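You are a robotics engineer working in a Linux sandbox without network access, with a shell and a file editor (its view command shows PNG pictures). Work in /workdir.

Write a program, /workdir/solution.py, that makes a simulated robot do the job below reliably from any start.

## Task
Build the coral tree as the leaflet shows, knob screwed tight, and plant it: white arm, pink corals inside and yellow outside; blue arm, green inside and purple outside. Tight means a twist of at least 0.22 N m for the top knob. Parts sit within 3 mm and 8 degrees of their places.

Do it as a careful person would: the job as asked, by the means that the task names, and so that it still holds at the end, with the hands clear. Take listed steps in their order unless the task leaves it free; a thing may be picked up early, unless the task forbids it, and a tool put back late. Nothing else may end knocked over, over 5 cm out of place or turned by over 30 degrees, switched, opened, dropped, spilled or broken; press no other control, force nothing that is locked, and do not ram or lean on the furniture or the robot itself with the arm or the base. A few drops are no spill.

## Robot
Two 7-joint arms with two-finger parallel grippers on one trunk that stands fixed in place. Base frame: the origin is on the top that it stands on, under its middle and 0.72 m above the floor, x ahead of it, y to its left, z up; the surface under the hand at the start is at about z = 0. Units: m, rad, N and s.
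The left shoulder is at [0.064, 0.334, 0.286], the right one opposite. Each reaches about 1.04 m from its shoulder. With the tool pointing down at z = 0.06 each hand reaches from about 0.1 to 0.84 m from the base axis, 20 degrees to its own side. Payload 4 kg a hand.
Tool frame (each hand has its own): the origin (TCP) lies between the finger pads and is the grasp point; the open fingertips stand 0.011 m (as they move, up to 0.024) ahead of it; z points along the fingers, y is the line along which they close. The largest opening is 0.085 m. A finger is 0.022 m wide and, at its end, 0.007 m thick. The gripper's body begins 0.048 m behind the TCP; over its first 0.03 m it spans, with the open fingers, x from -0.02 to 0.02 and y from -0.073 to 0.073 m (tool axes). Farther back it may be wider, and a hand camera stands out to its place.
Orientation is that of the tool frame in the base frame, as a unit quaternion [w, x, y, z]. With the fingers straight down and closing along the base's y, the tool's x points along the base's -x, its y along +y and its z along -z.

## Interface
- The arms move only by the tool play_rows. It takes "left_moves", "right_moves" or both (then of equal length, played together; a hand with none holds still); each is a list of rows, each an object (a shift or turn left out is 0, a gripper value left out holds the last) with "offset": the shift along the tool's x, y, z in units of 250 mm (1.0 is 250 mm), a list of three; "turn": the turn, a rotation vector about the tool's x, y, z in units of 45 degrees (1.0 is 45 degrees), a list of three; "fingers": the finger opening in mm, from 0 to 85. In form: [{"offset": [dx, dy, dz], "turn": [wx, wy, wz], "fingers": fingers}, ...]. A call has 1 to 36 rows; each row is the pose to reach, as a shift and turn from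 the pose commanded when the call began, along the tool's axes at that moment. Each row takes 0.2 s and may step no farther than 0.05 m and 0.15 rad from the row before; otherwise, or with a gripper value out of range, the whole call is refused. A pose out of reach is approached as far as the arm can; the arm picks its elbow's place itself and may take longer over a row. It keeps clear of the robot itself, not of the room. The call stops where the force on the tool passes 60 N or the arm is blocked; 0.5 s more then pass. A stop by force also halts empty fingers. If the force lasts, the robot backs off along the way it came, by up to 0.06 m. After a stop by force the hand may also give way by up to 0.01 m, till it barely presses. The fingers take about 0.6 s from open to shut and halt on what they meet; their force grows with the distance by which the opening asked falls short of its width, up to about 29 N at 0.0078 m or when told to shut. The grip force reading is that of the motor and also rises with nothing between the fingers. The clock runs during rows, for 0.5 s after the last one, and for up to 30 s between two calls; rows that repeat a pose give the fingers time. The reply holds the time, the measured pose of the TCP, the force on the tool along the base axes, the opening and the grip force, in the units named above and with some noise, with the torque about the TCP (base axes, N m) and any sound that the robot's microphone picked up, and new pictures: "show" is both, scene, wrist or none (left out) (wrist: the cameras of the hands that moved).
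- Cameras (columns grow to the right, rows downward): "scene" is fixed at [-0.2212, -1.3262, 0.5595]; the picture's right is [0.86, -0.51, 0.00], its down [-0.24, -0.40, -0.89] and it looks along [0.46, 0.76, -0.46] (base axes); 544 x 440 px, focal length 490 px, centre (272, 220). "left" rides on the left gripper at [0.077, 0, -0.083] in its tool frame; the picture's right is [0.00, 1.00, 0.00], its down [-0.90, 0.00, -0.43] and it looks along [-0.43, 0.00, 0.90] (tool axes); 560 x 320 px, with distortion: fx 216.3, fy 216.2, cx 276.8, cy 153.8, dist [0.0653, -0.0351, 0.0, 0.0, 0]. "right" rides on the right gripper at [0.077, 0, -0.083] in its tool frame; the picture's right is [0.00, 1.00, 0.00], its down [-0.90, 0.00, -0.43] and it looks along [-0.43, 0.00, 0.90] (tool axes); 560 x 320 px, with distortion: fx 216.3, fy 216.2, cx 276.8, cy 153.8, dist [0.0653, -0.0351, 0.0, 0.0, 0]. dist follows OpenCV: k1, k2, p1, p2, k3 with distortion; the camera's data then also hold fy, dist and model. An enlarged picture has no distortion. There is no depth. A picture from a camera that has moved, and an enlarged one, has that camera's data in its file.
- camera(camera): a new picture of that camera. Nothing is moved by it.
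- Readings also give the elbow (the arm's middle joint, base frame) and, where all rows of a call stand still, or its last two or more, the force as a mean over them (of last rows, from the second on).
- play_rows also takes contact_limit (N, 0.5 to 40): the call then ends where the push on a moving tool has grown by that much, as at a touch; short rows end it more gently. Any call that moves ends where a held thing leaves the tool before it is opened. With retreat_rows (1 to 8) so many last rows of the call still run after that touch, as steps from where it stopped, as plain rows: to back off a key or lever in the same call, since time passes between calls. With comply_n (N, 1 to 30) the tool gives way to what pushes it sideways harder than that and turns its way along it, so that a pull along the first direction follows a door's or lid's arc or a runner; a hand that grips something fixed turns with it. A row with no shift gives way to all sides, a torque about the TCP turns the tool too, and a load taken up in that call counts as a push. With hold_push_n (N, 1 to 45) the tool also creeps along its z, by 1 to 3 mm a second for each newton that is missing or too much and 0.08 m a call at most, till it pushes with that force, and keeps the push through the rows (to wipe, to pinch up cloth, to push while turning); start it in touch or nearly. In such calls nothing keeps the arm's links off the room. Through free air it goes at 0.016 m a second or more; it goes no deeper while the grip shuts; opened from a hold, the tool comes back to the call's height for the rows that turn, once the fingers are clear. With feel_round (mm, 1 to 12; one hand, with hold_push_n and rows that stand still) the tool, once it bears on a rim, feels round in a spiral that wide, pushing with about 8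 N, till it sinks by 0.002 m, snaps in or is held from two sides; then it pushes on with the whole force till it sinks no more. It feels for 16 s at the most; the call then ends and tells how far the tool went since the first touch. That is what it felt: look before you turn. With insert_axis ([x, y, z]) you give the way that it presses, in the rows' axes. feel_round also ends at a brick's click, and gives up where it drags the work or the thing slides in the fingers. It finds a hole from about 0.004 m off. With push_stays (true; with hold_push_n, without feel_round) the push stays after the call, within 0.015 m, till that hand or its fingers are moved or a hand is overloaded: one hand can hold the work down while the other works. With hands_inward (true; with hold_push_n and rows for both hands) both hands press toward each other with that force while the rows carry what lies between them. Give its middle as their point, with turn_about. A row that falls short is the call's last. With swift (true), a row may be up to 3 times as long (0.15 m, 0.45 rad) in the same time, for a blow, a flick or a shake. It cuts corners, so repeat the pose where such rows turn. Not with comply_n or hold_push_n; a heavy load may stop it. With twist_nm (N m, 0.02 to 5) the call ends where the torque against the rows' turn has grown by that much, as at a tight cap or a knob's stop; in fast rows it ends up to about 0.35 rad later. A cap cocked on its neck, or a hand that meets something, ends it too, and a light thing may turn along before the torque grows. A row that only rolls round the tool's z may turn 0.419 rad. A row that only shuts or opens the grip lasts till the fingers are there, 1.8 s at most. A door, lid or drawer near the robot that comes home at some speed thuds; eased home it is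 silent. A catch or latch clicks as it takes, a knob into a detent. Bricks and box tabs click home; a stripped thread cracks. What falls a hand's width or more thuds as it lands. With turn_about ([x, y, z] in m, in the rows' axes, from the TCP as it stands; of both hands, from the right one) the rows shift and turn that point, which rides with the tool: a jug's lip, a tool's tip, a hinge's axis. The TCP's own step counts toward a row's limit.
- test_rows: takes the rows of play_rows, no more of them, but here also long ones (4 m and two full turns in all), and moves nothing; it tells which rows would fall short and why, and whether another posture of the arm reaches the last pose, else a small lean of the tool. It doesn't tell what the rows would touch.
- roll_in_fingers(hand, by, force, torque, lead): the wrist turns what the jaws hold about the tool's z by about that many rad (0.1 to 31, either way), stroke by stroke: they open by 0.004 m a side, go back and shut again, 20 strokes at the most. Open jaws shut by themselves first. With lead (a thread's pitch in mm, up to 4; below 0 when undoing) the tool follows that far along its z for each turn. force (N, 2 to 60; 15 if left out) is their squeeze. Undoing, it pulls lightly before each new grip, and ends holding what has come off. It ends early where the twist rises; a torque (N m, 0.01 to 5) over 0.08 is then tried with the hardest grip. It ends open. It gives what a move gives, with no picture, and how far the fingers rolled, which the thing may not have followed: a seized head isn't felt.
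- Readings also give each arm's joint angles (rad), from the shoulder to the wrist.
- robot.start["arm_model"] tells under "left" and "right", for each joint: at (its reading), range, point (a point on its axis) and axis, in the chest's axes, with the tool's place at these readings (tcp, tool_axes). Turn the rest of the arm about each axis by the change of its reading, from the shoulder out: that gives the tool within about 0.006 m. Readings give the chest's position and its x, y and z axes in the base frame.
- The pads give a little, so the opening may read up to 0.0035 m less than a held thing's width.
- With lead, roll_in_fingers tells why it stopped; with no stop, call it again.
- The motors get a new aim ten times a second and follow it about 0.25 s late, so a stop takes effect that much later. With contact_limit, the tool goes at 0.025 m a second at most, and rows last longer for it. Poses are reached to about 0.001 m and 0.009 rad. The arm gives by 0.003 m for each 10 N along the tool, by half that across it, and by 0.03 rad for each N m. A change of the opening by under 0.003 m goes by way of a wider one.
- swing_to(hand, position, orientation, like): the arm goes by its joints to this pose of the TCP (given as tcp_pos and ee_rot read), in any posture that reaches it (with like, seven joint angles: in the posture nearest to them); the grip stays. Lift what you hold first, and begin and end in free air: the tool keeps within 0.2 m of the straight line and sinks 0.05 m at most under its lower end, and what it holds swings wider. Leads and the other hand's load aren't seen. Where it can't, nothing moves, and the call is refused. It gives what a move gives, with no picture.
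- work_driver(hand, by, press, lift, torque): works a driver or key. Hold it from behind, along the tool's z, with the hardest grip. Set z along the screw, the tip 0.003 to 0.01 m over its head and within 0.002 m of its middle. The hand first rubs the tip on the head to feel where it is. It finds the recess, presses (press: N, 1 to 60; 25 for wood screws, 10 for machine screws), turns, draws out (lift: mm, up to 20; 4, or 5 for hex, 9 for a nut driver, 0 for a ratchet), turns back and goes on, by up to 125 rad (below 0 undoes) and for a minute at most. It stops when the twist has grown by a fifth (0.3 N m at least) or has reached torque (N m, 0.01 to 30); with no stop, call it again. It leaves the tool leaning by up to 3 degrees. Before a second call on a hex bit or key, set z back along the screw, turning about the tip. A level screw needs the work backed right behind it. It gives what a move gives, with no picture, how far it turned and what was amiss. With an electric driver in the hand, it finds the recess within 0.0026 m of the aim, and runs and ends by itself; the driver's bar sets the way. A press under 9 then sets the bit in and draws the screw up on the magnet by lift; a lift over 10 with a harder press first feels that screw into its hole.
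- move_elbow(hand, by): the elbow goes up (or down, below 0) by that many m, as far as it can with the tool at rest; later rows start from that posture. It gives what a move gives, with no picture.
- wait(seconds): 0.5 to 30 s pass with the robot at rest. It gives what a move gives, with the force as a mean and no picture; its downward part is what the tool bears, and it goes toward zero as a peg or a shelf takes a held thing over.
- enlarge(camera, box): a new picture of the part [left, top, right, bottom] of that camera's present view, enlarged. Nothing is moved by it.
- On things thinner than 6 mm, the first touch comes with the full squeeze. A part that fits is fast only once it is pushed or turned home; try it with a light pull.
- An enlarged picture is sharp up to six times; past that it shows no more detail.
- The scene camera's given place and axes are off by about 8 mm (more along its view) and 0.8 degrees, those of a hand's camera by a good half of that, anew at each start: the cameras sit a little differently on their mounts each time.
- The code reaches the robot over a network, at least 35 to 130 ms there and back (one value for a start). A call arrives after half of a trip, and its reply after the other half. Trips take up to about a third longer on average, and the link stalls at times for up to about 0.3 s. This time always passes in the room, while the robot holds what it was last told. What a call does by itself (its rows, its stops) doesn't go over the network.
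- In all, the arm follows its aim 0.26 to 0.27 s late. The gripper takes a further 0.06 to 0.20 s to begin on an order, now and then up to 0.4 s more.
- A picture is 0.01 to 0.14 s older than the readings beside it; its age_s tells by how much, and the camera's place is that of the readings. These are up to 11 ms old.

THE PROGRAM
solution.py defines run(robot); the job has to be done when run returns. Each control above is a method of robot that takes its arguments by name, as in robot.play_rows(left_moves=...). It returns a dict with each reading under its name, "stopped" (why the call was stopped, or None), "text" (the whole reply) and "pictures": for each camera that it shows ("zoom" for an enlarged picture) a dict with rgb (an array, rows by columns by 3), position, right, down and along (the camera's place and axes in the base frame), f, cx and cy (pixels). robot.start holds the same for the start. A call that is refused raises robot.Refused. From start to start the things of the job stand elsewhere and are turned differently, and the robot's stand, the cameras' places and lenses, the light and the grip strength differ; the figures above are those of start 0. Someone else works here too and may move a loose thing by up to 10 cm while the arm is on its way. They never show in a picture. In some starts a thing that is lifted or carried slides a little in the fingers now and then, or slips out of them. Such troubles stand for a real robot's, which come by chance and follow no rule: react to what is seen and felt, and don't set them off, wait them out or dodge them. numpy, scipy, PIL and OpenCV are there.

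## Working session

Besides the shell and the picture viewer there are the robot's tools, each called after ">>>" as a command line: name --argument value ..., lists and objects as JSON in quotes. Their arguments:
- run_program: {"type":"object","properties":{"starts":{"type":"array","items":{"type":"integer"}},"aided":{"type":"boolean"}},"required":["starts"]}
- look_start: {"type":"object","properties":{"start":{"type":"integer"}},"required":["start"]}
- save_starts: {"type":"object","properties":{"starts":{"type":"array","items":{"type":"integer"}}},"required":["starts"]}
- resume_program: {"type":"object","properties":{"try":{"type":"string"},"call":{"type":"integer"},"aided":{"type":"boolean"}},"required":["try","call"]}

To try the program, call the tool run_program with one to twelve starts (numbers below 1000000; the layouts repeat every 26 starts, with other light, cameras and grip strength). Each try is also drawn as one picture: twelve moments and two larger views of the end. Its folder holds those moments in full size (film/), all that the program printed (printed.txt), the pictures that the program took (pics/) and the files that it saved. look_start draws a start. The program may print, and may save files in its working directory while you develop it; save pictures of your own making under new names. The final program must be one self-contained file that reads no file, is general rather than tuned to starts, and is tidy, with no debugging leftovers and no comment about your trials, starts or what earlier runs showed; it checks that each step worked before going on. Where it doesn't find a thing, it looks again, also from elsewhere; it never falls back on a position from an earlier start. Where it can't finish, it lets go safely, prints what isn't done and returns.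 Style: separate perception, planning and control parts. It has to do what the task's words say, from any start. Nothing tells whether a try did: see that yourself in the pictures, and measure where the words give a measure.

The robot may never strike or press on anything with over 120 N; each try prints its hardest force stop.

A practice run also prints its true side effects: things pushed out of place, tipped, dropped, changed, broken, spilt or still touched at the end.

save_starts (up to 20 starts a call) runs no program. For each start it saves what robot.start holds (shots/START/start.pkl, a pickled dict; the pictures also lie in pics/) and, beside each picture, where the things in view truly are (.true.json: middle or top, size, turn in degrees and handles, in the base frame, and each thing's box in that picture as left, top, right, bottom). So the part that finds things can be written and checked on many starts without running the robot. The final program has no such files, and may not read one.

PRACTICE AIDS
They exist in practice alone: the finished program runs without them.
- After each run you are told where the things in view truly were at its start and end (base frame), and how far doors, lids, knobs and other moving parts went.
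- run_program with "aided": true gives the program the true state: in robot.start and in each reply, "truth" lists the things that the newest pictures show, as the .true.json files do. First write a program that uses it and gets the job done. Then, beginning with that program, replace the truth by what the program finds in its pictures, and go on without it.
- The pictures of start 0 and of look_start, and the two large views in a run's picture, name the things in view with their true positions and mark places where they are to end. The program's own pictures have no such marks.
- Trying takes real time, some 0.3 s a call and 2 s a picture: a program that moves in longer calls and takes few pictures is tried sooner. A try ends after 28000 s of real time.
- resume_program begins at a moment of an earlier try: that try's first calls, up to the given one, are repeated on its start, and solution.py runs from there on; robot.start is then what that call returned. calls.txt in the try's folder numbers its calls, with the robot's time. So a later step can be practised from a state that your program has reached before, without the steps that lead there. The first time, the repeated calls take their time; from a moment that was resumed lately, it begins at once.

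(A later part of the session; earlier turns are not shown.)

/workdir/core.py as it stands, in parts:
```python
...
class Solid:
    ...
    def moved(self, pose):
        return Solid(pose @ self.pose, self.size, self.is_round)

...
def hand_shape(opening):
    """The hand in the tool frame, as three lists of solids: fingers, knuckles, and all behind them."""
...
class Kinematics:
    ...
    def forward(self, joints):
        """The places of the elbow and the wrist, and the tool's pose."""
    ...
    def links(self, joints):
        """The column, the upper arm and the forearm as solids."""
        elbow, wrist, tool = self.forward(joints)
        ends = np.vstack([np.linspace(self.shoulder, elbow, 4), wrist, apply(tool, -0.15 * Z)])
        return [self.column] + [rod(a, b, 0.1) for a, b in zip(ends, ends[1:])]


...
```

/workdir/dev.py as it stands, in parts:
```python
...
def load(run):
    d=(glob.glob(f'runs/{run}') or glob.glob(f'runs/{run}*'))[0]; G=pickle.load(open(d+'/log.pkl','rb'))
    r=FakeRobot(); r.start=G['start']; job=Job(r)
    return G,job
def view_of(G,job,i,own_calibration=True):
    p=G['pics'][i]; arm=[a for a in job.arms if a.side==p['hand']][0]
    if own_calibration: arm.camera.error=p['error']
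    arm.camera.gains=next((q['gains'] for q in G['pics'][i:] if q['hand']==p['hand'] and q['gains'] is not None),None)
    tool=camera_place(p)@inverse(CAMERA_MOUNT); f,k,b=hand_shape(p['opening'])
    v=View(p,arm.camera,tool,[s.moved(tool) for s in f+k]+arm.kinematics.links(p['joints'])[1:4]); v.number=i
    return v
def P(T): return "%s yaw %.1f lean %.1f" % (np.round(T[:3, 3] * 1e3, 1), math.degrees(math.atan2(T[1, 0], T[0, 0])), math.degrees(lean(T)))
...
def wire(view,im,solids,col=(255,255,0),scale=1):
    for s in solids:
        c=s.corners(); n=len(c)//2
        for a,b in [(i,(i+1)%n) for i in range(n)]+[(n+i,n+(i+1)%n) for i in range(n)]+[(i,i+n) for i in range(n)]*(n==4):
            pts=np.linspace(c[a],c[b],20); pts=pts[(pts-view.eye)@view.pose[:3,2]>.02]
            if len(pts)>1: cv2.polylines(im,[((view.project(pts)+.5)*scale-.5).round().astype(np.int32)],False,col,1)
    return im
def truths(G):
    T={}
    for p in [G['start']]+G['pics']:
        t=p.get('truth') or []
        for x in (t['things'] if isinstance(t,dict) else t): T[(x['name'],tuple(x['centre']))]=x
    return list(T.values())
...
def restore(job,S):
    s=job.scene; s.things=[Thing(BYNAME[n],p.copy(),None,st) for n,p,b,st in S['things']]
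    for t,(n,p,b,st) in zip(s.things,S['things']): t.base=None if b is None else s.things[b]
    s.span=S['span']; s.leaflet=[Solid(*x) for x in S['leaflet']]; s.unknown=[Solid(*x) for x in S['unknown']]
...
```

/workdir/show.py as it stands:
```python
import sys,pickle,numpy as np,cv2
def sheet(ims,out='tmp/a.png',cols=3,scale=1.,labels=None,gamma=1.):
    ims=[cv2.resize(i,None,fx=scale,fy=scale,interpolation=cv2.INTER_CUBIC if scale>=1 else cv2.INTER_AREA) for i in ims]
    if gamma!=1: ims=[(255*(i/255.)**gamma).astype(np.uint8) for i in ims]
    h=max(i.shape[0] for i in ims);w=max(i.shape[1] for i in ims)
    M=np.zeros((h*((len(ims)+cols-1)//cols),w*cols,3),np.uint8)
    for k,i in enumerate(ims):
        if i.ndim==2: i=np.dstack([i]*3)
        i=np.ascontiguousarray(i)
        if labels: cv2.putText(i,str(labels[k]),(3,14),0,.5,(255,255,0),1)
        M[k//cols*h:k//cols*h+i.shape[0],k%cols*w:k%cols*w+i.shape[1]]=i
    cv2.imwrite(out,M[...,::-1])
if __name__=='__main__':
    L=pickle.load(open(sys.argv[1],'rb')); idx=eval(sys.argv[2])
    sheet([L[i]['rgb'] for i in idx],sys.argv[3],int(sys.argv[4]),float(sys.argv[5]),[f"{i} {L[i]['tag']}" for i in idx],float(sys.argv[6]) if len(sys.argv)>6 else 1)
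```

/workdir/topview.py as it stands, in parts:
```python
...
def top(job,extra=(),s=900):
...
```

```bash
cd /workdir && cat logx.py build.py ed.py lg.sh ev.sh mock.py dev.py ov.py topview.py t8.py
```

```text
import pickle as _pk, time as _tm, traceback as _tb, sys as _sys
np.set_printoptions(precision=2, suppress=True, linewidth=220)
_LOG = {"pics": [], "events": []}
_F = None
_T = [0.0]
def log(*a):
    print("%6.1f" % _T[0], *a, file=_F, flush=True)
def _p(T):
    return "%s yaw %.1f lean %.1f" % (np.round(T[:3, 3] * 1e3, 1), math.degrees(math.atan2(T[1, 0], T[0, 0])), math.degrees(lean(T)))
def _wrap(cls, name, after):
    f = getattr(cls, name)
    def g(self, *a, **k):
        t = _tm.time()
        try:
            r = f(self, *a, **k)
        except Exception as e:
            log("!!", name, repr(e)[:300]); raise
        after(self, r, a, k, _tm.time() - t)
        return r
    setattr(cls, name, g)
class _Spy:
    def __init__(s, r): s._r = r
    def __getattr__(s, n):
        f = getattr(s._r, n)
        if n in ("start", "Refused"): return f
        def g(**k):
            r = f(**k); _Spy.n += 1; _Spy.last = r
            _T[0] = r.get("t", _T[0])
            extra = [l for l in r["text"].split("\n") if not l.startswith(("left", "right", "chest", "t:", "truth") + ("stopped",) * (n == "play_rows"))]
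            if extra and n != "enlarge": log("   text:", extra)
            return r
        return g
_Spy.n = 0
def _state(a):
    return "#%d %s %s err %s F %s M %s op %.1f q %s" % (_Spy.n, a.side[0], _p(a.pose), np.round((a.reading - a.aim)[:3, 3] * 1e3, 1), np.array(_Spy.last[a.side + "_force"]), a.torque, a.opening * 1e3, a.joints)
_wrap(Arm, "play", lambda a, r, x, k, t: log("  play", len(x[0]), k or "", _state(a), r or ""))
_wrap(Arm, "swing", lambda a, r, x, k, t: log("  swing", _state(a), "" if r else "!! REFUSED " + _p(x[0])))
def _pic(a, v, x, k, t):
    p = dict(_Spy.last["pictures"]["zoom"]); v.number = len(_LOG["pics"])
    p.update(hand=a.side, opening=a.opening, joints=a.joints, truth=_Spy.last.get("truth"), call=_Spy.n, error=a.camera.error.copy(), gains=a.camera.gains,
             tag="/".join(f.name for f in _tb.extract_stack()[-6:-2] if f.name != "g")[-28:],
             things=[(t.kind.name, t.pose.copy(), t.state) for t in _JOB[0].scene.things], load=a.load and (a.load.kind.name, a.in_hand.copy()))
    _LOG["pics"].append(p); log("  pic", v.number, p["tag"], "bias", a.bias * 1e3)
_wrap(Arm, "photograph", _pic)
_JOB = []
_wrap(Job, "__init__", lambda j, *a: _JOB.append(j))
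_wrap(Scene, "candidates", lambda s, r, a, k, t: log("candidates", a[1].name, "%.1fs" % t, [(round(float(x.quality), 2), _p(x.pose)[:-9]) for x in r[:4]]))
_locate = locate
def locate(view, kind, pose, blockers=(), *a, **k):
    seen = _locate(view, kind, pose, blockers, *a, **k)
    if _sys._getframe(1).f_code.co_name in ("sight", "locate_held", "update_by_hole", "is_at_hand"):
        d = inverse(view.tool) @ seen.pose @ inverse(pose) @ view.tool
        m = apply(seen.pose, kind.middle) - apply(pose, kind.middle)
        log("    seen", kind.name, _sys._getframe(1).f_code.co_name, "q %.2f sight %.2f col %.2f" % (seen.quality, seen.in_sight, colour_share(view, kind, seen.pose, blockers)), "d", m * 1e3, "tool", m @ view.tool[:3, :3] * 1e3, "rot", rotation_vector(d) / DEGREE)
    return seen
_wrap(Scene, "lacks", lambda s, r, a, k, t: log("    lacks", a[1].kind.name, r, crown_shares([a[0]], [a[1].pose], s.blockers(a[1]))))
_wrap(Thing, "lose", lambda s, *a: log("LOST", s.kind.name))
_wrap(Scene, "review", lambda s, *a: log("    reviewed", [(t.kind.name, _p(t.pose)[:-9]) for t in s.things if t.kind in ARMS + (STAND, TRAY)]))
_wrap(Job, "deliver", lambda *a: None)
_wrap(Job, "fetch", lambda *a: None)
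_wrap(Job, "build", lambda *a: None)
_check = Arm.check_grip
def _checked(a):
    try:
        _check(a)
    except Mishap:
        log("DROP", _state(a), _Spy.last["stopped"]); raise
Arm.check_grip = _checked
def _plan(p):
    return "%s %s tilt %.0f off %.0f gap %.0f cost %.2f (pick %.2f) from %s to %s" % (p.thing.kind.name, p.arm.side, math.degrees(math.asin(p.grip.tool[2, 0])), p.grip.tool[0, 3] * 1e3, (p.pick.opening - p.grip.width) * 500, p.cost, p.pick.cost, _p(p.thing.pose), _p(p.seat.pose @ p.turned))
_f = Job.fetch
def _fetch(j, p):
    log("FETCH", _plan(p)); _LOG["events"].append((_Spy.n, _snap(j))); return _f(j, p)
Job.fetch = _fetch
def _snap(j):
    s = j.scene
    return dict(things=[(t.kind.name, t.pose.copy(), s.things.index(t.base) if t.base else None, t.state) for t in s.things], span=s.span,
                leaflet=[(x.pose, x.size) for x in s.leaflet], unknown=[(x.pose, x.size) for x in s.unknown],
                arms=[(dict(a.camera.__dict__), a.is_parked, a.bias, a.aim) for a in j.arms])
_run = run
def run(robot):
    global _F
    _F = open("log.txt", "w"); t = _tm.time()
    _LOG["start"] = robot.start
    try:
        _run(_Spy(robot))
    except BaseException:
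        print(_tb.format_exc()[-900:]); log(_tb.format_exc())
    finally:
        _pk.dump(_LOG, open("log.pkl", "wb"))
        print("sim %.0f s, real %.0f s, %d calls, %d pictures" % (_T[0], _tm.time() - t, _Spy.n, len(_LOG["pics"])))
import glob,sys
src=''.join(open(f).read() for f in sorted(glob.glob('/workdir/src/[0-9]_*.py'))).rstrip('\n')+'\n'
open('/workdir/core.py','w').write(src)
for extra in sys.argv[1:]:
    src+='\n\n'+open(extra).read()
open('/workdir/solution.py','w').write(src)
import ast,builtins,importlib,numpy,re
core=importlib.import_module('core'); text=open('/workdir/core.py').read(); tree=ast.parse(text)
N=list(ast.walk(tree))
stored={n.id for n in N if isinstance(n,ast.Name) and isinstance(n.ctx,ast.Store)}|{n.arg for n in N if isinstance(n,ast.arg)}
defs={n.name for n in N if isinstance(n,(ast.FunctionDef,ast.ClassDef))}
import symtable
def walk(t):
    for s in t.get_symbols():
        if t.get_name()!='top' and s.is_global() and s.is_referenced() and not hasattr(core,s.get_name()) and not hasattr(builtins,s.get_name()): print('UNDEFINED',s.get_name(),'in',t.get_name())
        if 0 and s.is_local() and not s.is_referenced() and not s.get_name().startswith(('_','.','self')) and not any(s.get_name() in d.get_identifiers() for d in desc(t)): print('unused local',s.get_name(),'in',t.get_name())
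    for c in t.get_children(): walk(c)
def desc(t): return [d for c in t.get_children() for d in [c]+desc(c)]
walk(symtable.symtable(text,'core','exec'))
own={n.attr for n in N if isinstance(n,ast.Attribute) and isinstance(n.ctx,ast.Store)}|defs|{n.target.id for n in N if isinstance(n,ast.AnnAssign)}|{'NORMALS'}
lib=set().union(*map(dir,(numpy,numpy.linalg,numpy.ndarray,core.cv2,core.math,core.itertools,core.Rotation,list,dict,set,str)))|{'start','Refused','play_rows','swing_to','enlarge','roll_in_fingers','wait','x','camera','test_rows'}
used={n.attr for n in N if isinstance(n,ast.Attribute) and isinstance(n.ctx,ast.Load)}
for a in used-own-lib: print('UNKNOWN ATTRIBUTE',a)
used|={n.id for n in N if isinstance(n,ast.Name) and isinstance(n.ctx,ast.Load)}
tops={t.id for n in tree.body if isinstance(n,ast.Assign) for x in n.targets for t in ast.walk(x) if isinstance(t,ast.Name)}
u=(own|tops)-used-{'run','__init__','__post_init__'}
if u: print('unused:',*sorted(u))
def sub(path,*pairs):
    import glob
    path=glob.glob(f'/workdir/src/{path}_*.py')[0] if isinstance(path,int) else path
    s=open(path).read()
    for a,b in zip(pairs[::2],pairs[1::2]):
        assert s.count(a)==1,(s.count(a),a)
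        s=s.replace(a,b)
    open(path,'w').write(s)
def cut(path,start,end,new):
    import glob
    path=glob.glob(f'/workdir/src/{path}_*.py')[0] if isinstance(path,int) else path
    s=open(path).read(); assert s.count(start)==1,(s.count(start),start)
    i=s.index(start); j=s.index(end,i+1) if end else len(s)
    open(path,'w').write(s[:i]+new+s[j:])
#!/bin/bash
# lg.sh RUN [from-pattern]
sed -n "/${2:-FETCH}/,\$p" runs/$1/log.txt | sed -e 's/ q \[.*\]//' -e 's/bias.*//' -e 's/  */ /g' -e 's/\[ /[/g' -e 's/ \]/]/g' -e "s/'contact_limit'/cl/" -e 's/the force on the tool changed by as much as was asked/CONTACT/' | sed '/Traceback/,$d' | sed -e "s/, 'insert_axis[^}]*}/}/" | cut -c1-${3:-200}
#!/bin/bash
# ev.sh RUN : only the notable lines
./lg.sh $1 FETCH 330 | grep -E "FETCH|!!|DROP|stopped|feel_round|went since|fell short|candidates|LOST" | grep -v -E "roll_in|twist_nm" | sed -e 's/err \[[^]]*\] //' -e 's/; the commanded pose.*//' -e 's/ lean [0-9.]*//g' -e "s/'hold_push_n': 8, //" -e "s/, 'insert_axis.*}/}/" -e 's/ cost.*from/ from/' | cut -c1-${2:-200}
from dev import *
import core
CLOCK=[0]
def _set(a,pose):
    q=a.kinematics.solve(pose,a.joints)
    assert q is not None and a.kinematics.strain(q)<math.inf,('unreachable',P(pose),q)
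    a.reading=a.aim=pose; a.joints=q
def move(a,goal,speed=.2,**k):
    CLOCK[0]+=distance(a.aim,goal)/speed+.7
    for p in straight(a.aim,goal): _set(a,p)
def swing(a,goal):
    q=a.kinematics.solve(goal); CLOCK[0]+=abs(q-a.joints).max()/.32+1; a.joints=q; _set(a,goal); return True
def fingers(a,o): a.opening=o or W[0]
W=[0]
Arm.move=move; Arm.swing=swing; Arm.set_fingers=fingers; Arm.photograph=lambda *a:None
Scene.update=lambda *a,**k:True
Scene.lacks=lambda *a:False
Scene.is_at_hand=lambda *a:True
Job.check_aim=lambda *a:True
Scene.review=lambda *a:None
core.locate_held=lambda *a:Sighting(None,0,[])
Arm.screw_tight=lambda *a:True
Lookout.calibrate=lambda j,a:setattr(a.camera,'is_calibrated',True)
f=Job.fetch; OUT=[]
def fetch(j,p):
    W[0]=p.grip.width
    OUT.append("%s%s:%s t%.0f o%.0f g%.0f c%.1f"%(p.thing.kind.name[:3],'' if p.seat.base and p.seat.base.kind is not TRAY else '*RELAY',p.arm.side[0],math.degrees(math.asin(p.grip.tool[2,0])),p.grip.tool[0,3]*1e3,(p.pick.opening-p.grip.width)*500,p.cost))
    return f(j,p)
Job.fetch=fetch
def mock(n):
    r=FakeRobot(); r.start=pickle.load(open(f'shots/{n}/start.pkl','rb')); job=Job(r); restore(job,pickle.load(open(f'scenes/{n}.pkl','rb')))
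    for a in job.arms: swing(a,job.planner.parking_pose(a)); a.is_parked=a.side=='left'
    job.arms[0].camera.is_calibrated=True
    for a in job.arms: a.camera.gains=1
    return job
if __name__=='__main__':
  for n in sys.argv[1:]:
    job=mock(n); OUT.clear(); CLOCK[0]=0; t=time.time()
    try:
        job.lookout.survey=lambda:None; job.build(); [job.pilot.park(a) for a in job.arms]; assert not job.planner.open_steps()
    except Exception as e:
        import traceback; OUT.append('FAIL %r %s'%(e,[f.name for f in traceback.extract_tb(e.__traceback__)]))
    print(n,'cpu %.0f sim %.0f'%(time.time()-t,CLOCK[0]),' | '.join(OUT))
import pickle,time,json,glob,sys
from core import *
from show import sheet
np.set_printoptions(precision=2,suppress=True,linewidth=200)
NOM=frame((.077,0,-.083),Rotation.from_matrix(np.array([[0,1,0],[-.9023,0,-.4311],[-.4311,0,.9023]]).T).as_matrix())
def mkview(p,cam):
    tool=camera_place(p)@inverse(NOM); f,k,b=hand_shape(p['opening'])
    return View(p,cam,tool,[s.moved(tool) for s in f+k])
def draw(view,items,scale=1):
    im=cv2.resize(view.raw,None,fx=scale,fy=scale,interpolation=cv2.INTER_CUBIC)
    for name,s in items:
        for e in s.edges:
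            if e.view is not view or not len(e.points): continue
            uv=view.project(apply(s.pose,e.points))
            for u,w in zip(uv,e.strength*(abs(e.misses(s.pose))<1.5)):
                u=np.round((u+.5)*scale-.5).astype(int)
                if 0<=u[1]<im.shape[0] and 0<=u[0]<im.shape[1]: im[u[1],u[0]]=(0,255,0) if w>.5 else (255,0,0)
            cv2.putText(im,'%s%.2f'%(name,s.quality),tuple((uv.mean(0)*scale).astype(int)+(8,-8)),0,.4,(255,0,255),1)
    return im
KINDS=[STAND,TRAY,WEIGHT,SHORT_COLLAR,LONG_COLLAR,WHITE_ARM,BLUE_ARM,TAG,KNOB]
class FakeRobot:
    class Refused(Exception): pass
def load(run):
    d=(glob.glob(f'runs/{run}') or glob.glob(f'runs/{run}*'))[0]; G=pickle.load(open(d+'/log.pkl','rb'))
    r=FakeRobot(); r.start=G['start']; job=Job(r)
    return G,job
def view_of(G,job,i,own_calibration=True):
    p=G['pics'][i]; arm=[a for a in job.arms if a.side==p['hand']][0]
    if own_calibration: arm.camera.error=p['error']
    arm.camera.gains=next((q['gains'] for q in G['pics'][i:] if q['hand']==p['hand'] and q['gains'] is not None),None)
    tool=camera_place(p)@inverse(CAMERA_MOUNT); f,k,b=hand_shape(p['opening'])
    v=View(p,arm.camera,tool,[s.moved(tool) for s in f+k]+arm.kinematics.links(p['joints'])[1:4]); v.number=i
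    return v
def P(T): return "%s yaw %.1f lean %.1f" % (np.round(T[:3, 3] * 1e3, 1), math.degrees(math.atan2(T[1, 0], T[0, 0])), math.degrees(lean(T)))
BYNAME={k.name:k for k in KIT}
def wire(view,im,solids,col=(255,255,0),scale=1):
    for s in solids:
        c=s.corners(); n=len(c)//2
        for a,b in [(i,(i+1)%n) for i in range(n)]+[(n+i,n+(i+1)%n) for i in range(n)]+[(i,i+n) for i in range(n)]*(n==4):
            pts=np.linspace(c[a],c[b],20); pts=pts[(pts-view.eye)@view.pose[:3,2]>.02]
            if len(pts)>1: cv2.polylines(im,[((view.project(pts)+.5)*scale-.5).round().astype(np.int32)],False,col,1)
    return im
def truths(G):
    T={}
    for p in [G['start']]+G['pics']:
        t=p.get('truth') or []
        for x in (t['things'] if isinstance(t,dict) else t): T[(x['name'],tuple(x['centre']))]=x
    return list(T.values())
def err(thing,T):
    n={'stand':'tree foot'}.get(thing.kind.name,thing.kind.name)
    c=[t for t in T if n in t['name']]
    if not c: return '?'
    t=min(c,key=lambda t:np.linalg.norm(t['centre'][:2]-thing.pose[:2,3]))
    return '%.1f,%.1f,%.0f'%(*((thing.pose[:2,3]-t['centre'][:2])*1e3),(math.degrees(math.atan2(thing.pose[1,0],thing.pose[0,0]))-t['yaw']+45)%90-45)
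def snap(j):
    s = j.scene
    return dict(things=[(t.kind.name, t.pose.copy(), s.things.index(t.base) if t.base else None, t.state) for t in s.things], span=s.span,
                leaflet=[(x.pose, x.size) for x in s.leaflet], unknown=[(x.pose, x.size) for x in s.unknown])
def restore(job,S):
    s=job.scene; s.things=[Thing(BYNAME[n],p.copy(),None,st) for n,p,b,st in S['things']]
    for t,(n,p,b,st) in zip(s.things,S['things']): t.base=None if b is None else s.things[b]
    s.span=S['span']; s.leaflet=[Solid(*x) for x in S['leaflet']]; s.unknown=[Solid(*x) for x in S['unknown']]
def scene_at(G,job,i):
    """the scene as it was known when picture i was taken"""
    p=G['pics'][i]; S=[s for n,s in G['events'] if n<=p['call']]
    restore(job,(S or [G['events'][0][1]])[-1]); s=job.scene
    for t,(n,pose,st) in zip(s.things,p['things']):
        t.pose,t.state=pose.copy(),st
        if st=='held': t.base=None
    return view_of(G,job,i)
from dev import *
G,job=load(sys.argv[1]); ims=[]; L=G['pics']; idx=[i for i in eval(sys.argv[2]) if i<len(L)]
a=sys.argv[3:]+[None]*3
for i in idx:
    v=view_of(G,job,i); im=v.raw.copy(); p=L[i]
    if a[2]!='load':
      for n,pose,st in p['things']:
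        if st!='held': wire(v,im,[s.moved(pose) for s in BYNAME[n].solids[:1 if BYNAME[n] in CORALS else 3]])
    if p['load']: wire(v,im,[s.moved(v.tool@p['load'][1]) for s in BYNAME[p['load'][0]].solids[:1]],(255,0,0))
    ims.append(im)
sheet(ims,'tmp/a.png',int(a[0] or 4),float(a[1] or .7),[str(i) for i in idx])
from dev import *
def top(job,extra=(),s=900):
    st=job.scene.all(STAND)[0].middle; im=np.full((int(.85*s),int(1.2*s),3),255,np.uint8)
    def px(p): return np.c_[(st[1]+.62-p[:,1])*s,(.72-p[:,0])*s].astype(np.int32)
    def poly(sol,col,fill=False):
        c=sol.corners(); h=cv2.convexHull(px(c))
        cv2.fillConvexPoly(im,h,col) if fill else cv2.polylines(im,[h],True,col,1)
    for x in job.scene.leaflet[:1]+job.scene.unknown[::2]: poly(x,(220,220,220),True)
    for x in job.scene.fixtures: poly(x,(150,150,150),True)
    C=dict(slate=(100,120,150),dark=(0,0,0),white=(170,170,170),blue=(0,0,255),yellow=(220,200,0),orange=(255,120,0),pink=(255,100,150),green=(0,180,0),purple=(120,0,200))
    for t in job.scene.standing():
        for x in t.solids: poly(x,C[t.kind.colour])
    for x in extra: poly(x,(255,0,0))
    return im
from mock import *
def why(job,arm,thing,poses,opening):
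    room=job.planner.room(arm,[thing]); k=arm.kinematics
    r=reach_cost(k,poses)
    if r==math.inf:
        q=[k.solve(p) for p in poses]; return 'reach'+str(next((x for x in q if k.strain(x)==math.inf),'flip'))
    return 'r%.1f slack %s links %s'%(r,[round(1e3*float(min(room.slack(s,p) for p in poses))) for s in hand_spheres(round(opening*1e3))],room.links_pass(k,k.solve(poses[-1])))
if __name__=='__main__':
    job=mock(0); job.carry_out(STEPS[0]); t=job.scene.all(WEIGHT,'loose')[0]
    for a in job.arms:
        for g in grips(WEIGHT):
            T=t.pose@g.tool; w=why(job,a,t,straight(shift(z=.08)@T,T),g.width+.008)
            if not w.startswith('reach'): print(a.side,P(T),round(math.degrees(math.asin(g.tool[2,0]))),w)
    job=mock(8); job.carry_out(STEPS[0]); job.carry_out(STEPS[1]); t=job.scene.all(LONG_COLLAR,'loose')[0]
    for a in job.arms:
        for g in grips(LONG_COLLAR):
            T=job.scene.all(STAND)[0].pose@STEPS[2].seat@g.tool; w=why(job,a,t,straight(shift(z=.2)@T,T),g.width+.012)
            if abs(g.tool[2,0])>.7: print(a.side,P(T)[-22:],round(math.degrees(math.asin(g.tool[2,0]))),w)
```

```bash
cd /workdir && ls runs | tail -8; grep -n -E "blocked" runs/020_start8/log.txt | cut -c1-600; ./ev.sh 020_start8 220 | head -60
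```

```text
018_start9
019_start10
020_start11
020_start14
020_start4
020_start5
020_start7
020_start8
113: 204.4   play 16 {'contact_limit': 5} #88 r [ 490.2 -260.6   92.8] yaw -58.3 lean 133.2 err [ 5.8 -0.1 -0. ] F [ 0.5 -0.2  1.1] M [-0.05 -0.01  0.02] op 51.8 q [-0.23  0.94  0.    1.45 -0.58  1.41 -0.5 ] stopped in row 11 (right hand): the arm was blocked (hand on something outside); the commanded pose is now the measured one
317: 434.8   play 16 {'contact_limit': 5} #182 r [ 492.9 -262.2   88.6] yaw 121.9 lean 133.7 err [0. 0. 0.] F [0.6 0.4 0.5] M [-0.02 -0.01 -0.01] op 52.3 q [-0.27  0.95 -0.05  1.45 -0.55  1.38  2.62] stopped in row 12 (right hand): the arm was blocked (hand on something outside); the commanded pose is now the measured one
339: 446.4   play 17 {'contact_limit': 5} #191 r [ 480.2 -261.4   91.7] yaw 121.4 lean 133.3 err [-4. -1. -0.] F [-0.3 -0.2 -0.5] M [-0.02 -0.03 -0.03] op 52.3 q [-0.28  0.93 -0.07  1.5  -0.53  1.35  2.62] stopped in row 13 (right hand): the arm was blocked (hand on something outside); the commanded pose is now the measured one
361: 464.4   play 17 {'contact_limit': 5} #200 r [ 489.2 -260.6   95.9] yaw -57.8 lean 132.7 err [ 4.7 -0.3 -0. ] F [-0.4  0.2  0. ] M [-0.02 -0.04  0.04] op 52.3 q [-0.23  0.94  0.01  1.45 -0.58  1.42 -0.49] stopped in row 11 (right hand): the arm was blocked (hand on something outside); the commanded pose is now the measured one
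 68.6 FETCH ballast weight right tilt -0 off 0 gap 11 from [68.1 134. 0.] yaw 17.8 to [240.4 -41.7 12.] yaw 179.9
 110.8 FETCH ballast weight right tilt -12 off 0 gap 11 from [352.7 199.3 0.] yaw -24.2 to [241. 101.3 12.] yaw -0.2
 144.4 FETCH long collar right tilt 12 off 2 gap 11 from [138. -55.4 0.] yaw 5.2 to [480. -252.8 0.] yaw -60.0
 187.9 FETCH long collar right tilt -48 off 8 gap 11 from [480. -252.8 0.] yaw -60.0 to [240.2 30.4 12.] yaw 0.1
 204.4 play 16 {cl: 5} #88 r [490.2 -260.6 92.8] yaw -58.3 F [0.5 -0.2 1.1] M [-0.05 -0.01 0.02] op 51.8 stopped in row 11 (right hand): the arm was blocked (hand on something outside)
 206.4 !! fetch Mishap('the hand met something on its way to the long collar')
 215.7 FETCH long collar right tilt -48 off 8 gap 11 from [46.2 -149. 0.] yaw 28.3 to [240.2 30.4 12.] yaw 0.1
 271.0 FETCH short collar right tilt 12 off -0 gap 11 from [252.1 -127.7 0.] yaw 60.7 to [340. 207.2 0.] yaw 30.0
 308.5 FETCH top knob right tilt -0 off 0 gap 11 from [233.8 188.2 0.] yaw 6.0 to [360. 127.2 0.] yaw -15.0
 362.8 FETCH white arm right tilt -22 off 50 gap 11 from [336.3 -347.8 0.] yaw 2.7 to [240.6 30.8 62.] yaw 90.0
 412.5 FETCH long collar right tilt 48 off 8 gap 11 from [479.9 -252.8 0.] yaw -60.3 to [240.5 30.8 74.] yaw -0.0
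 434.8 play 16 {cl: 5} #182 r [492.9 -262.2 88.6] yaw 121.9 F [0.6 0.4 0.5] M [-0.02 -0.01 -0.01] op 52.3 stopped in row 12 (right hand): the arm was blocked (hand on something outside)
 436.8 !! fetch Mishap('the hand met something on its way to the long collar')
 438.6 FETCH long collar right tilt 48 off 8 gap 11 from [479.9 -252.5 0.] yaw -60.3 to [240.5 30.8 74.] yaw -0.0
 446.4 play 17 {cl: 5} #191 r [480.2 -261.4 91.7] yaw 121.4 F [-0.3 -0.2 -0.5] M [-0.02 -0.03 -0.03] op 52.3 stopped in row 13 (right hand): the arm was blocked (hand on something outside)
 448.4 !! fetch Mishap('the hand met something on its way to the long collar')
 450.1 FETCH long collar right tilt -48 off 8 gap 11 from [479.9 -252.7 0.] yaw -60.1 to [240.5 30.8 74.] yaw -0.0
 464.4 play 17 {cl: 5} #200 r [489.2 -260.6 95.9] yaw -57.8 F [-0.4 0.2 0.] M [-0.02 -0.04 0.04] op 52.3 stopped in row 11 (right hand): the arm was blocked (hand on something outside)
 466.4 !! fetch Mishap('the hand met something on its way to the long collar')
 475.7 FETCH long collar right tilt 12 off 2 gap 11 from [479.8 -252.8 0.] yaw -59.6 to [360. 287.2 0.] yaw -60.0
 511.3 FETCH long collar right tilt 48 off -0 gap 11 from [360. 287.2 0.] yaw -60.0 to [240.5 30.8 74.] yaw 90.0
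 538.3 !! deliver Mishap('there is no clear way for the arm')
 558.0 FETCH long collar right tilt 48 off -0 gap 11 from [480.8 -312.6 0.] yaw -149.9 to [240.5 30.8 74.] yaw 90.0
 577.8 !! deliver Mishap('there is no clear way for the arm')
 595.2 FETCH long collar right tilt -48 off -0 gap 11 from [478.9 -312.1 0.] yaw -150.2 to [240.5 30.8 74.] yaw 90.0
 649.8 FETCH blue arm right tilt -12 off 33 gap 11 from [272.8 -271.8 0.] yaw 5.1 to [240.7 30.6 124.] yaw -0.0
 685.6 FETCH short collar right tilt 22 off -0 gap 11 from [340.5 207.8 0.] yaw 31.2 to [240.8 30.9 136.] yaw 89.8
 715.1 play 19 {cl: 8} #336 r [245.7 31.8 197.7] yaw 179.8 F [0.2 -0.1 -0.5] M [0. -0.01 0.01] op 29.9 stopped in row 18 (right hand): CONTACT
 721.8 text: ['the right tool went since the first touch: [-0.0051, -0.0009, -0.0309]', 'hardest press of base, trunk or arm so far: 68 N', 'stops so far: 4']
 721.8 play 2 {'feel_round': 4} #337 r [240.5 30.9 166.8] yaw 179.8 F [-0.7 0.2 -0.3] M [0.02 -0.02 -0.02] op 29.9 stopped in row 2 (right hand): it sank and bears again, or is held from two sides
 727.3 FETCH number tag right tilt -0 off -0 gap 11 from [325.5 -164.5 0.] yaw 1.4 to [240.5 31. 161.] yaw 0.0
 755.4 FETCH top knob right tilt -0 off 0 gap 11 from [359.8 128.2 0.] yaw -25.8 to [239.8 30.6 174.] yaw -15.0
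 962.9 text: ['hardest press of base, trunk or arm so far: 68 N', 'stops so far: 4', 'fingers rolled: 7.854', 'strokes: 5', 'stopped: the twist at the wrist rose to the torque asked for']
 981.1 FETCH pink coral right tilt -12 off 2 gap 11 from [177.5 335.4 22.] yaw 12.7 to [240. -48.9 74.] yaw -75.0
1014.7 FETCH pink coral left tilt -12 off 2 gap 11 from [270.5 413.8 22.] yaw 12.7 to [241.3 111. 74.] yaw 60.0
1088.0 FETCH yellow coral left tilt -0 off 0 gap 11 from [323.2 425.7 22.] yaw 12.7 to [239.7 -98.7 74.] yaw -165.0
1118.9 FETCH yellow coral right tilt 12 off -1 gap 11 from [230.1 347.3 22.] yaw 12.7 to [240.2 160. 74.] yaw -135.0
1162.9 FETCH green coral right tilt 12 off -2 gap 11 from [282.8 359.2 22.] yaw 12.7 to [181.1 31.1 136.] yaw 14.7
1189.3 play 4 {cl: 8} #486 r [180. 31.1 181.7] yaw 14.6 F [0.5 0.1 1.] M [-0.01 -0.02 -0.01] op 27.2 stopped in row 4 (right hand): CONTACT
1194.0 text: ['the right tool went since the first touch: [-0.0018, -0.0009, -0.0179]', 'hardest press of base, trunk or arm so far: 68 N', 'stops so far: 4']
1194.0 play 2 {'feel_round': 4} #487 r [178.1 29.9 163.9] yaw 14.5 F [-0.1 -0.6 1.2] M [0.02 0. -0.01] op 27.2 stopped in row 2 (right hand): it sank and bears again, or is held from two sides
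1199.4 FETCH purple coral right tilt -22 off 2 gap 11 from [217.8 401.9 22.] yaw 12.7 to [230.1 347.3 22.] yaw 27.7
1234.7 FETCH green coral right tilt -30 off 3 gap 11 from [164.2 390.8 22.] yaw 12.7 to [300.5 30.5 136.] yaw 74.7
1257.2 play 4 {cl: 8} #523 r [305.6 33. 183.6] yaw 29.7 F [-0.5 -0.1 0.5] M [-0.01 0.04 0.03] op 27.5 stopped in row 4 (right hand): CONTACT
1263.3 text: ['the right tool went since the first touch: [-0.0034, -0.0011, -0.0179]', 'hardest press of base, trunk or arm so far: 68 N', 'stops so far: 4']
1263.3 play 2 {'feel_round': 4} #524 r [302.2 31.9 165.5] yaw 29.7 F [-0.5 0.7 0.3] M [0.01 -0.04 -0.01] op 27.5 stopped in row 2 (right hand): it sank and bears again, or is held from two sides
1276.3 FETCH purple coral right tilt -12 off -2 gap 11 from [229.2 348. 22.] yaw 27.7 to [130.4 31.5 136.] yaw -45.2
1311.0 FETCH purple coral right tilt 12 off -1 gap 11 from [334.6 371.8 22.] yaw 12.7 to [350.7 29.7 136.] yaw 119.8
```

```bash
cd /workdir && cat > t14.py <<'E'
from topview import *
G,job=load('020_start8'); L=G['pics']
for i,p in enumerate(L[:22]): print(i,p['call'],p['tag'])
S=[s for n,s in G['events'] if n<=88][-1]; restore(job,S)
print('leaflet',[ (P(x.pose),x.size) for x in job.scene.leaflet]); print('unknown',[ (P(x.pose),x.size) for x in job.scene.unknown], job.scene.span)
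for t in truths(G):
    print(t['name'],t['centre'],t.get('size'),t.get('yaw')) if any(k in t['name'] for k in('leaf','sheet','canoe','hull')) else None
print({t['name'] for t in truths(G)})
arm=job.arms[0]; q=np.array([-0.23,0.94,0,1.45,-0.58,1.41,-0.5]); e,w,T=arm.kinematics.forward(q); print(e,w,P(T))
im=top(job,[s.moved(T) for g in hand_shape(.052) for s in g]+arm.kinematics.links(q))
ims=[im]
for i in range(4):
    v=view_of(G,job,i); x=v.raw.copy(); wire(v,x,job.scene.leaflet[:1]); wire(v,x,job.scene.unknown[::2],(255,0,0)); wire(v,x,[s.moved(T) for g in hand_shape(.052) for s in g],(0,255,0)); ims.append(x)
cv2.imwrite('tmp/b.png',im[...,::-1]); sheet(ims[1:],'tmp/a.png',2,1)
E
python t14.py; ls runs/020_start8 runs/020_start8/film | head -30
```

```text
0 5 build/survey/look_at
1 6 build/survey/look_at
2 8 build/survey/look_at
3 10 build/survey/look_at
4 12 build/survey/look_at
5 14 build/survey/look_at
6 16 build/survey/look_at
7 19 survey/hunt/glance/look_at
8 23 carry_out/_fetch/fetch
9 26 carry_out/_fetch/fetch
10 33 carry_out/deliver/check_aim
11 44 carry_out/_fetch/fetch
12 47 carry_out/_fetch/fetch
13 52 carry_out/deliver/check_aim
14 64 carry_out/_fetch/fetch
15 67 carry_out/_fetch/fetch
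16 75 carry_out/deliver/check_aim
17 86 carry_out/_fetch/fetch
18 92 ry_out/review/glance/look_at
19 97 carry_out/_fetch/fetch
20 100 carry_out/_fetch/fetch
21 106 carry_out/deliver/check_aim
leaflet [('[566.5  48.3 114.8] yaw 0.0 lean 28.0', array([0.15, 0.46, 0.34])), ('[1000.3   48.3  150. ] yaw 0.0 lean 0.0', array([0.84, 0.46, 0.3 ]))]
unknown [('[ 300.  -558.8  114.8] yaw -90.0 lean 28.0', array([0.15, 1.2 , 0.34])), ('[ 300.  -992.6  150. ] yaw -90.0 lean 0.0', array([0.84, 1.2 , 0.3 ])), ('[300.  641.8 114.8] yaw 90.0 lean 28.0', array([0.15, 1.2 , 0.34])), ('[ 300.  1075.6  150. ] yaw 90.0 lean 0.0', array([0.84, 1.2 , 0.3 ]))] (np.float64(-0.31284529290018026), np.float64(0.3558407389116872))
{'number tag', 'top knob', 'purple coral', 'green coral', 'short collar', 'long collar', 'ballast weight', 'blue arm', 'yellow coral', 'white arm', 'pink coral'}
[ 0.39 -0.41  0.53] [ 0.6  -0.46  0.3 ] [ 489.1 -258.6   93.6] yaw -57.7 lean 132.9
runs/020_start8:
calls.txt
film
film.png
log.pkl
log.txt
pics
printed.txt
solution.py

runs/020_start8/film:
00_0s.png
01_68s.png
02_103s.png
03_161s.png
04_199s.png
05_286s.png
06_379s.png
07_550s.png
08_684s.png
09_1015s.png
10_1188s.png
11_1359s.png
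```

View /workdir/tmp/a.png

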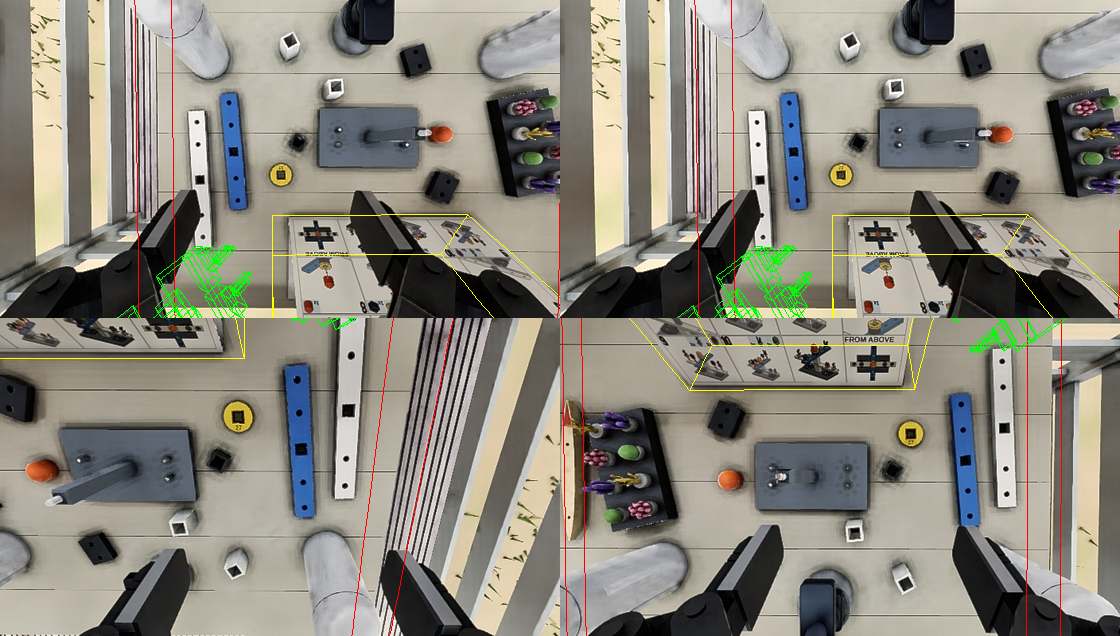

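View /workdir/tmp/b.png

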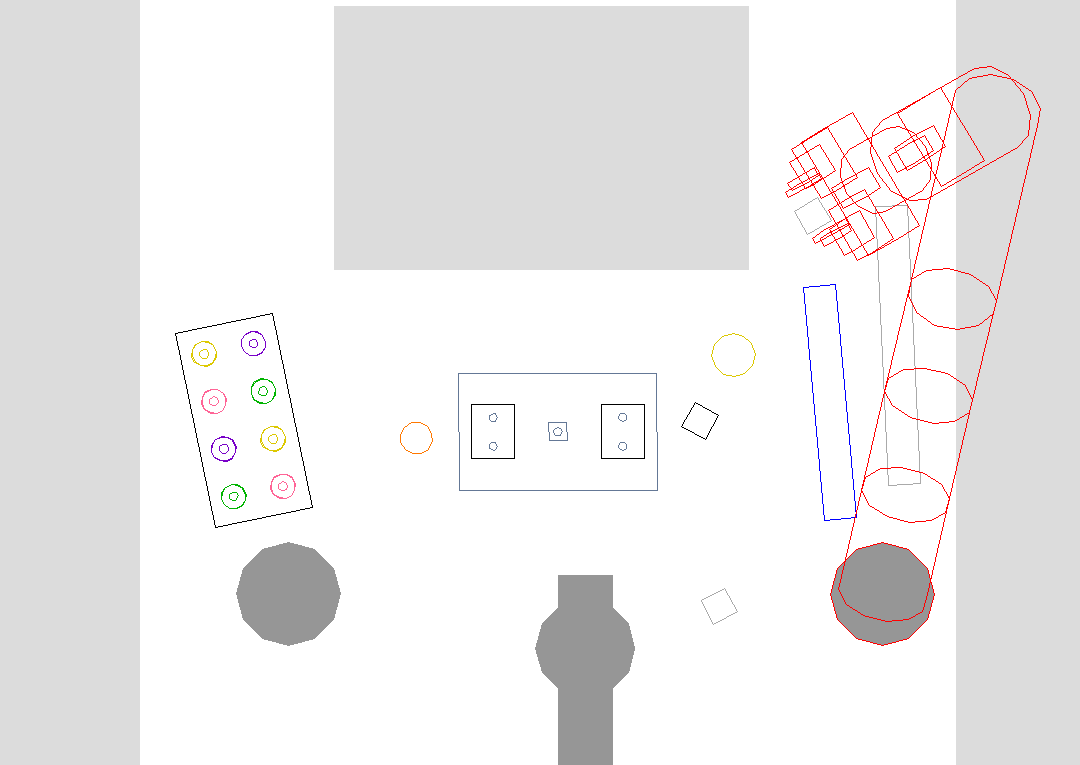

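```bash
cd /workdir && python -c "
from dev import *
ims=[cv2.imread('runs/020_start8/film/'+f)[...,::-1].copy() for f in ('00_0s.png','04_199s.png')]
print(ims[0].shape)
sheet(ims,'tmp/a.png',2,1)
ims=[]
for n in range(26):
    try: s=pickle.load(open(f'shots/{n}/start.pkl','rb'))
    except Exception as e: print(n,e); continue
    ims.append(s['pictures']['scene']['rgb']); print(n,np.array(s['pictures']['scene']['position']),s['left_tcp_pos'],s['right_tcp_pos'])
sheet(ims,'tmp/b.png',6,.55,[str(i) for i in range(26)])
"
```

```text
(400, 640, 3)
0 [-0.22 -1.33  0.56] [0.4598, -0.0019, 0.3594] [0.4599, -0.6004, 0.2563]
1 [-0.36 -1.24  0.52] [0.454, -0.0732, 0.3592] [0.0687, -0.6798, 0.3268]
2 [-0.27 -1.29  0.37] [0.376, -0.0145, 0.2491] [0.0693, -0.6798, 0.3472]
3 [-0.07  0.09  1.11] [0.4432, 0.1217, 0.2911] [0.4937, -0.3447, 0.2945]
4 [ 0.01 -1.04  0.39] [0.5355, 0.0933, 0.2527] [0.4726, -0.2683, 0.3161]
5 [-0.54 -1.94  0.82] [0.3762, -0.0012, 0.2749] [0.0625, -0.6776, 0.3278]
6 [0.01 0.23 1.08] [0.4477, 0.1048, 0.2767] [0.4759, -0.2627, 0.3116]
7 [-0.2  -1.35  0.36] [0.4598, -0.0026, 0.3593] [0.2079, -0.7818, 0.2725]
8 [-1.28  1.74  0.78] [0.4604, 0.5272, 0.3467] [0.3763, -0.0027, 0.3175]
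9 [0.01 0.42 0.42] [0.5359, -0.0885, 0.2496] [0.4504, -0.6026, 0.2947]
10 [-0.04  0.03  1.13] [0.45, 0.0947, 0.2897] [0.3699, -0.2736, 0.3442]
11 [-0.92 -1.31  0.8 ] [0.5377, 0.0784, 0.358] [0.4658, -0.2805, 0.3076]
12 [0.   0.4  0.58] [0.541, -0.0503, 0.3042] [0.208, -0.7817, 0.2604]
13 [-0.27  0.77  0.43] [0.3761, -0.0127, 0.2605] [0.4362, -0.6128, 0.2607]
14 [-0.65 -1.11  0.56] [0.5416, 0.0436, 0.2861] [0.3685, -0.2756, 0.3367]
15 [-0.25 -1.36  0.36] [0.4595, -0.0167, 0.3594] [0.1687, -0.6626, 0.3143]
16 [-0.28 -1.7   0.47] [0.4593, -0.0233, 0.3594] [0.1703, -0.6624, 0.3281]
17 [-0.43 -1.62  0.49] [0.5421, -0.0363, 0.2821] [0.3968, -0.4383, 0.3418]
18 [-0.49 -1.64  0.5 ] [0.3728, -0.0522, 0.2746] [0.4471, -0.497, 0.249]
19 [-0.76 -1.54  0.52] [0.5433, 0.0071, 0.3516] [0.3763, -0.2645, 0.3539]
20 [-0.23  1.47  0.51] [0.447, 0.1072, 0.3028] [0.3584, -0.2881, 0.3497]
21 [ 0.02 -1.03  0.36] [0.4427, 0.1239, 0.3415] [0.4758, -0.2632, 0.3297]
22 [-0.2  -1.29  0.59] [0.5418, -0.0423, 0.3349] [0.2058, -0.7807, 0.2881]
23 [-0.06  0.43  0.57] [0.5428, -0.0254, 0.2954] [0.4779, -0.55, 0.3077]
24 [-0.45 -1.24  0.35] [0.4515, -0.0866, 0.2884] [0.4119, -0.6296, 0.2856]
25 [-0.42 -1.28  0.42] [0.4587, -0.034, 0.3593] [0.4543, -0.4745, 0.3467]
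```

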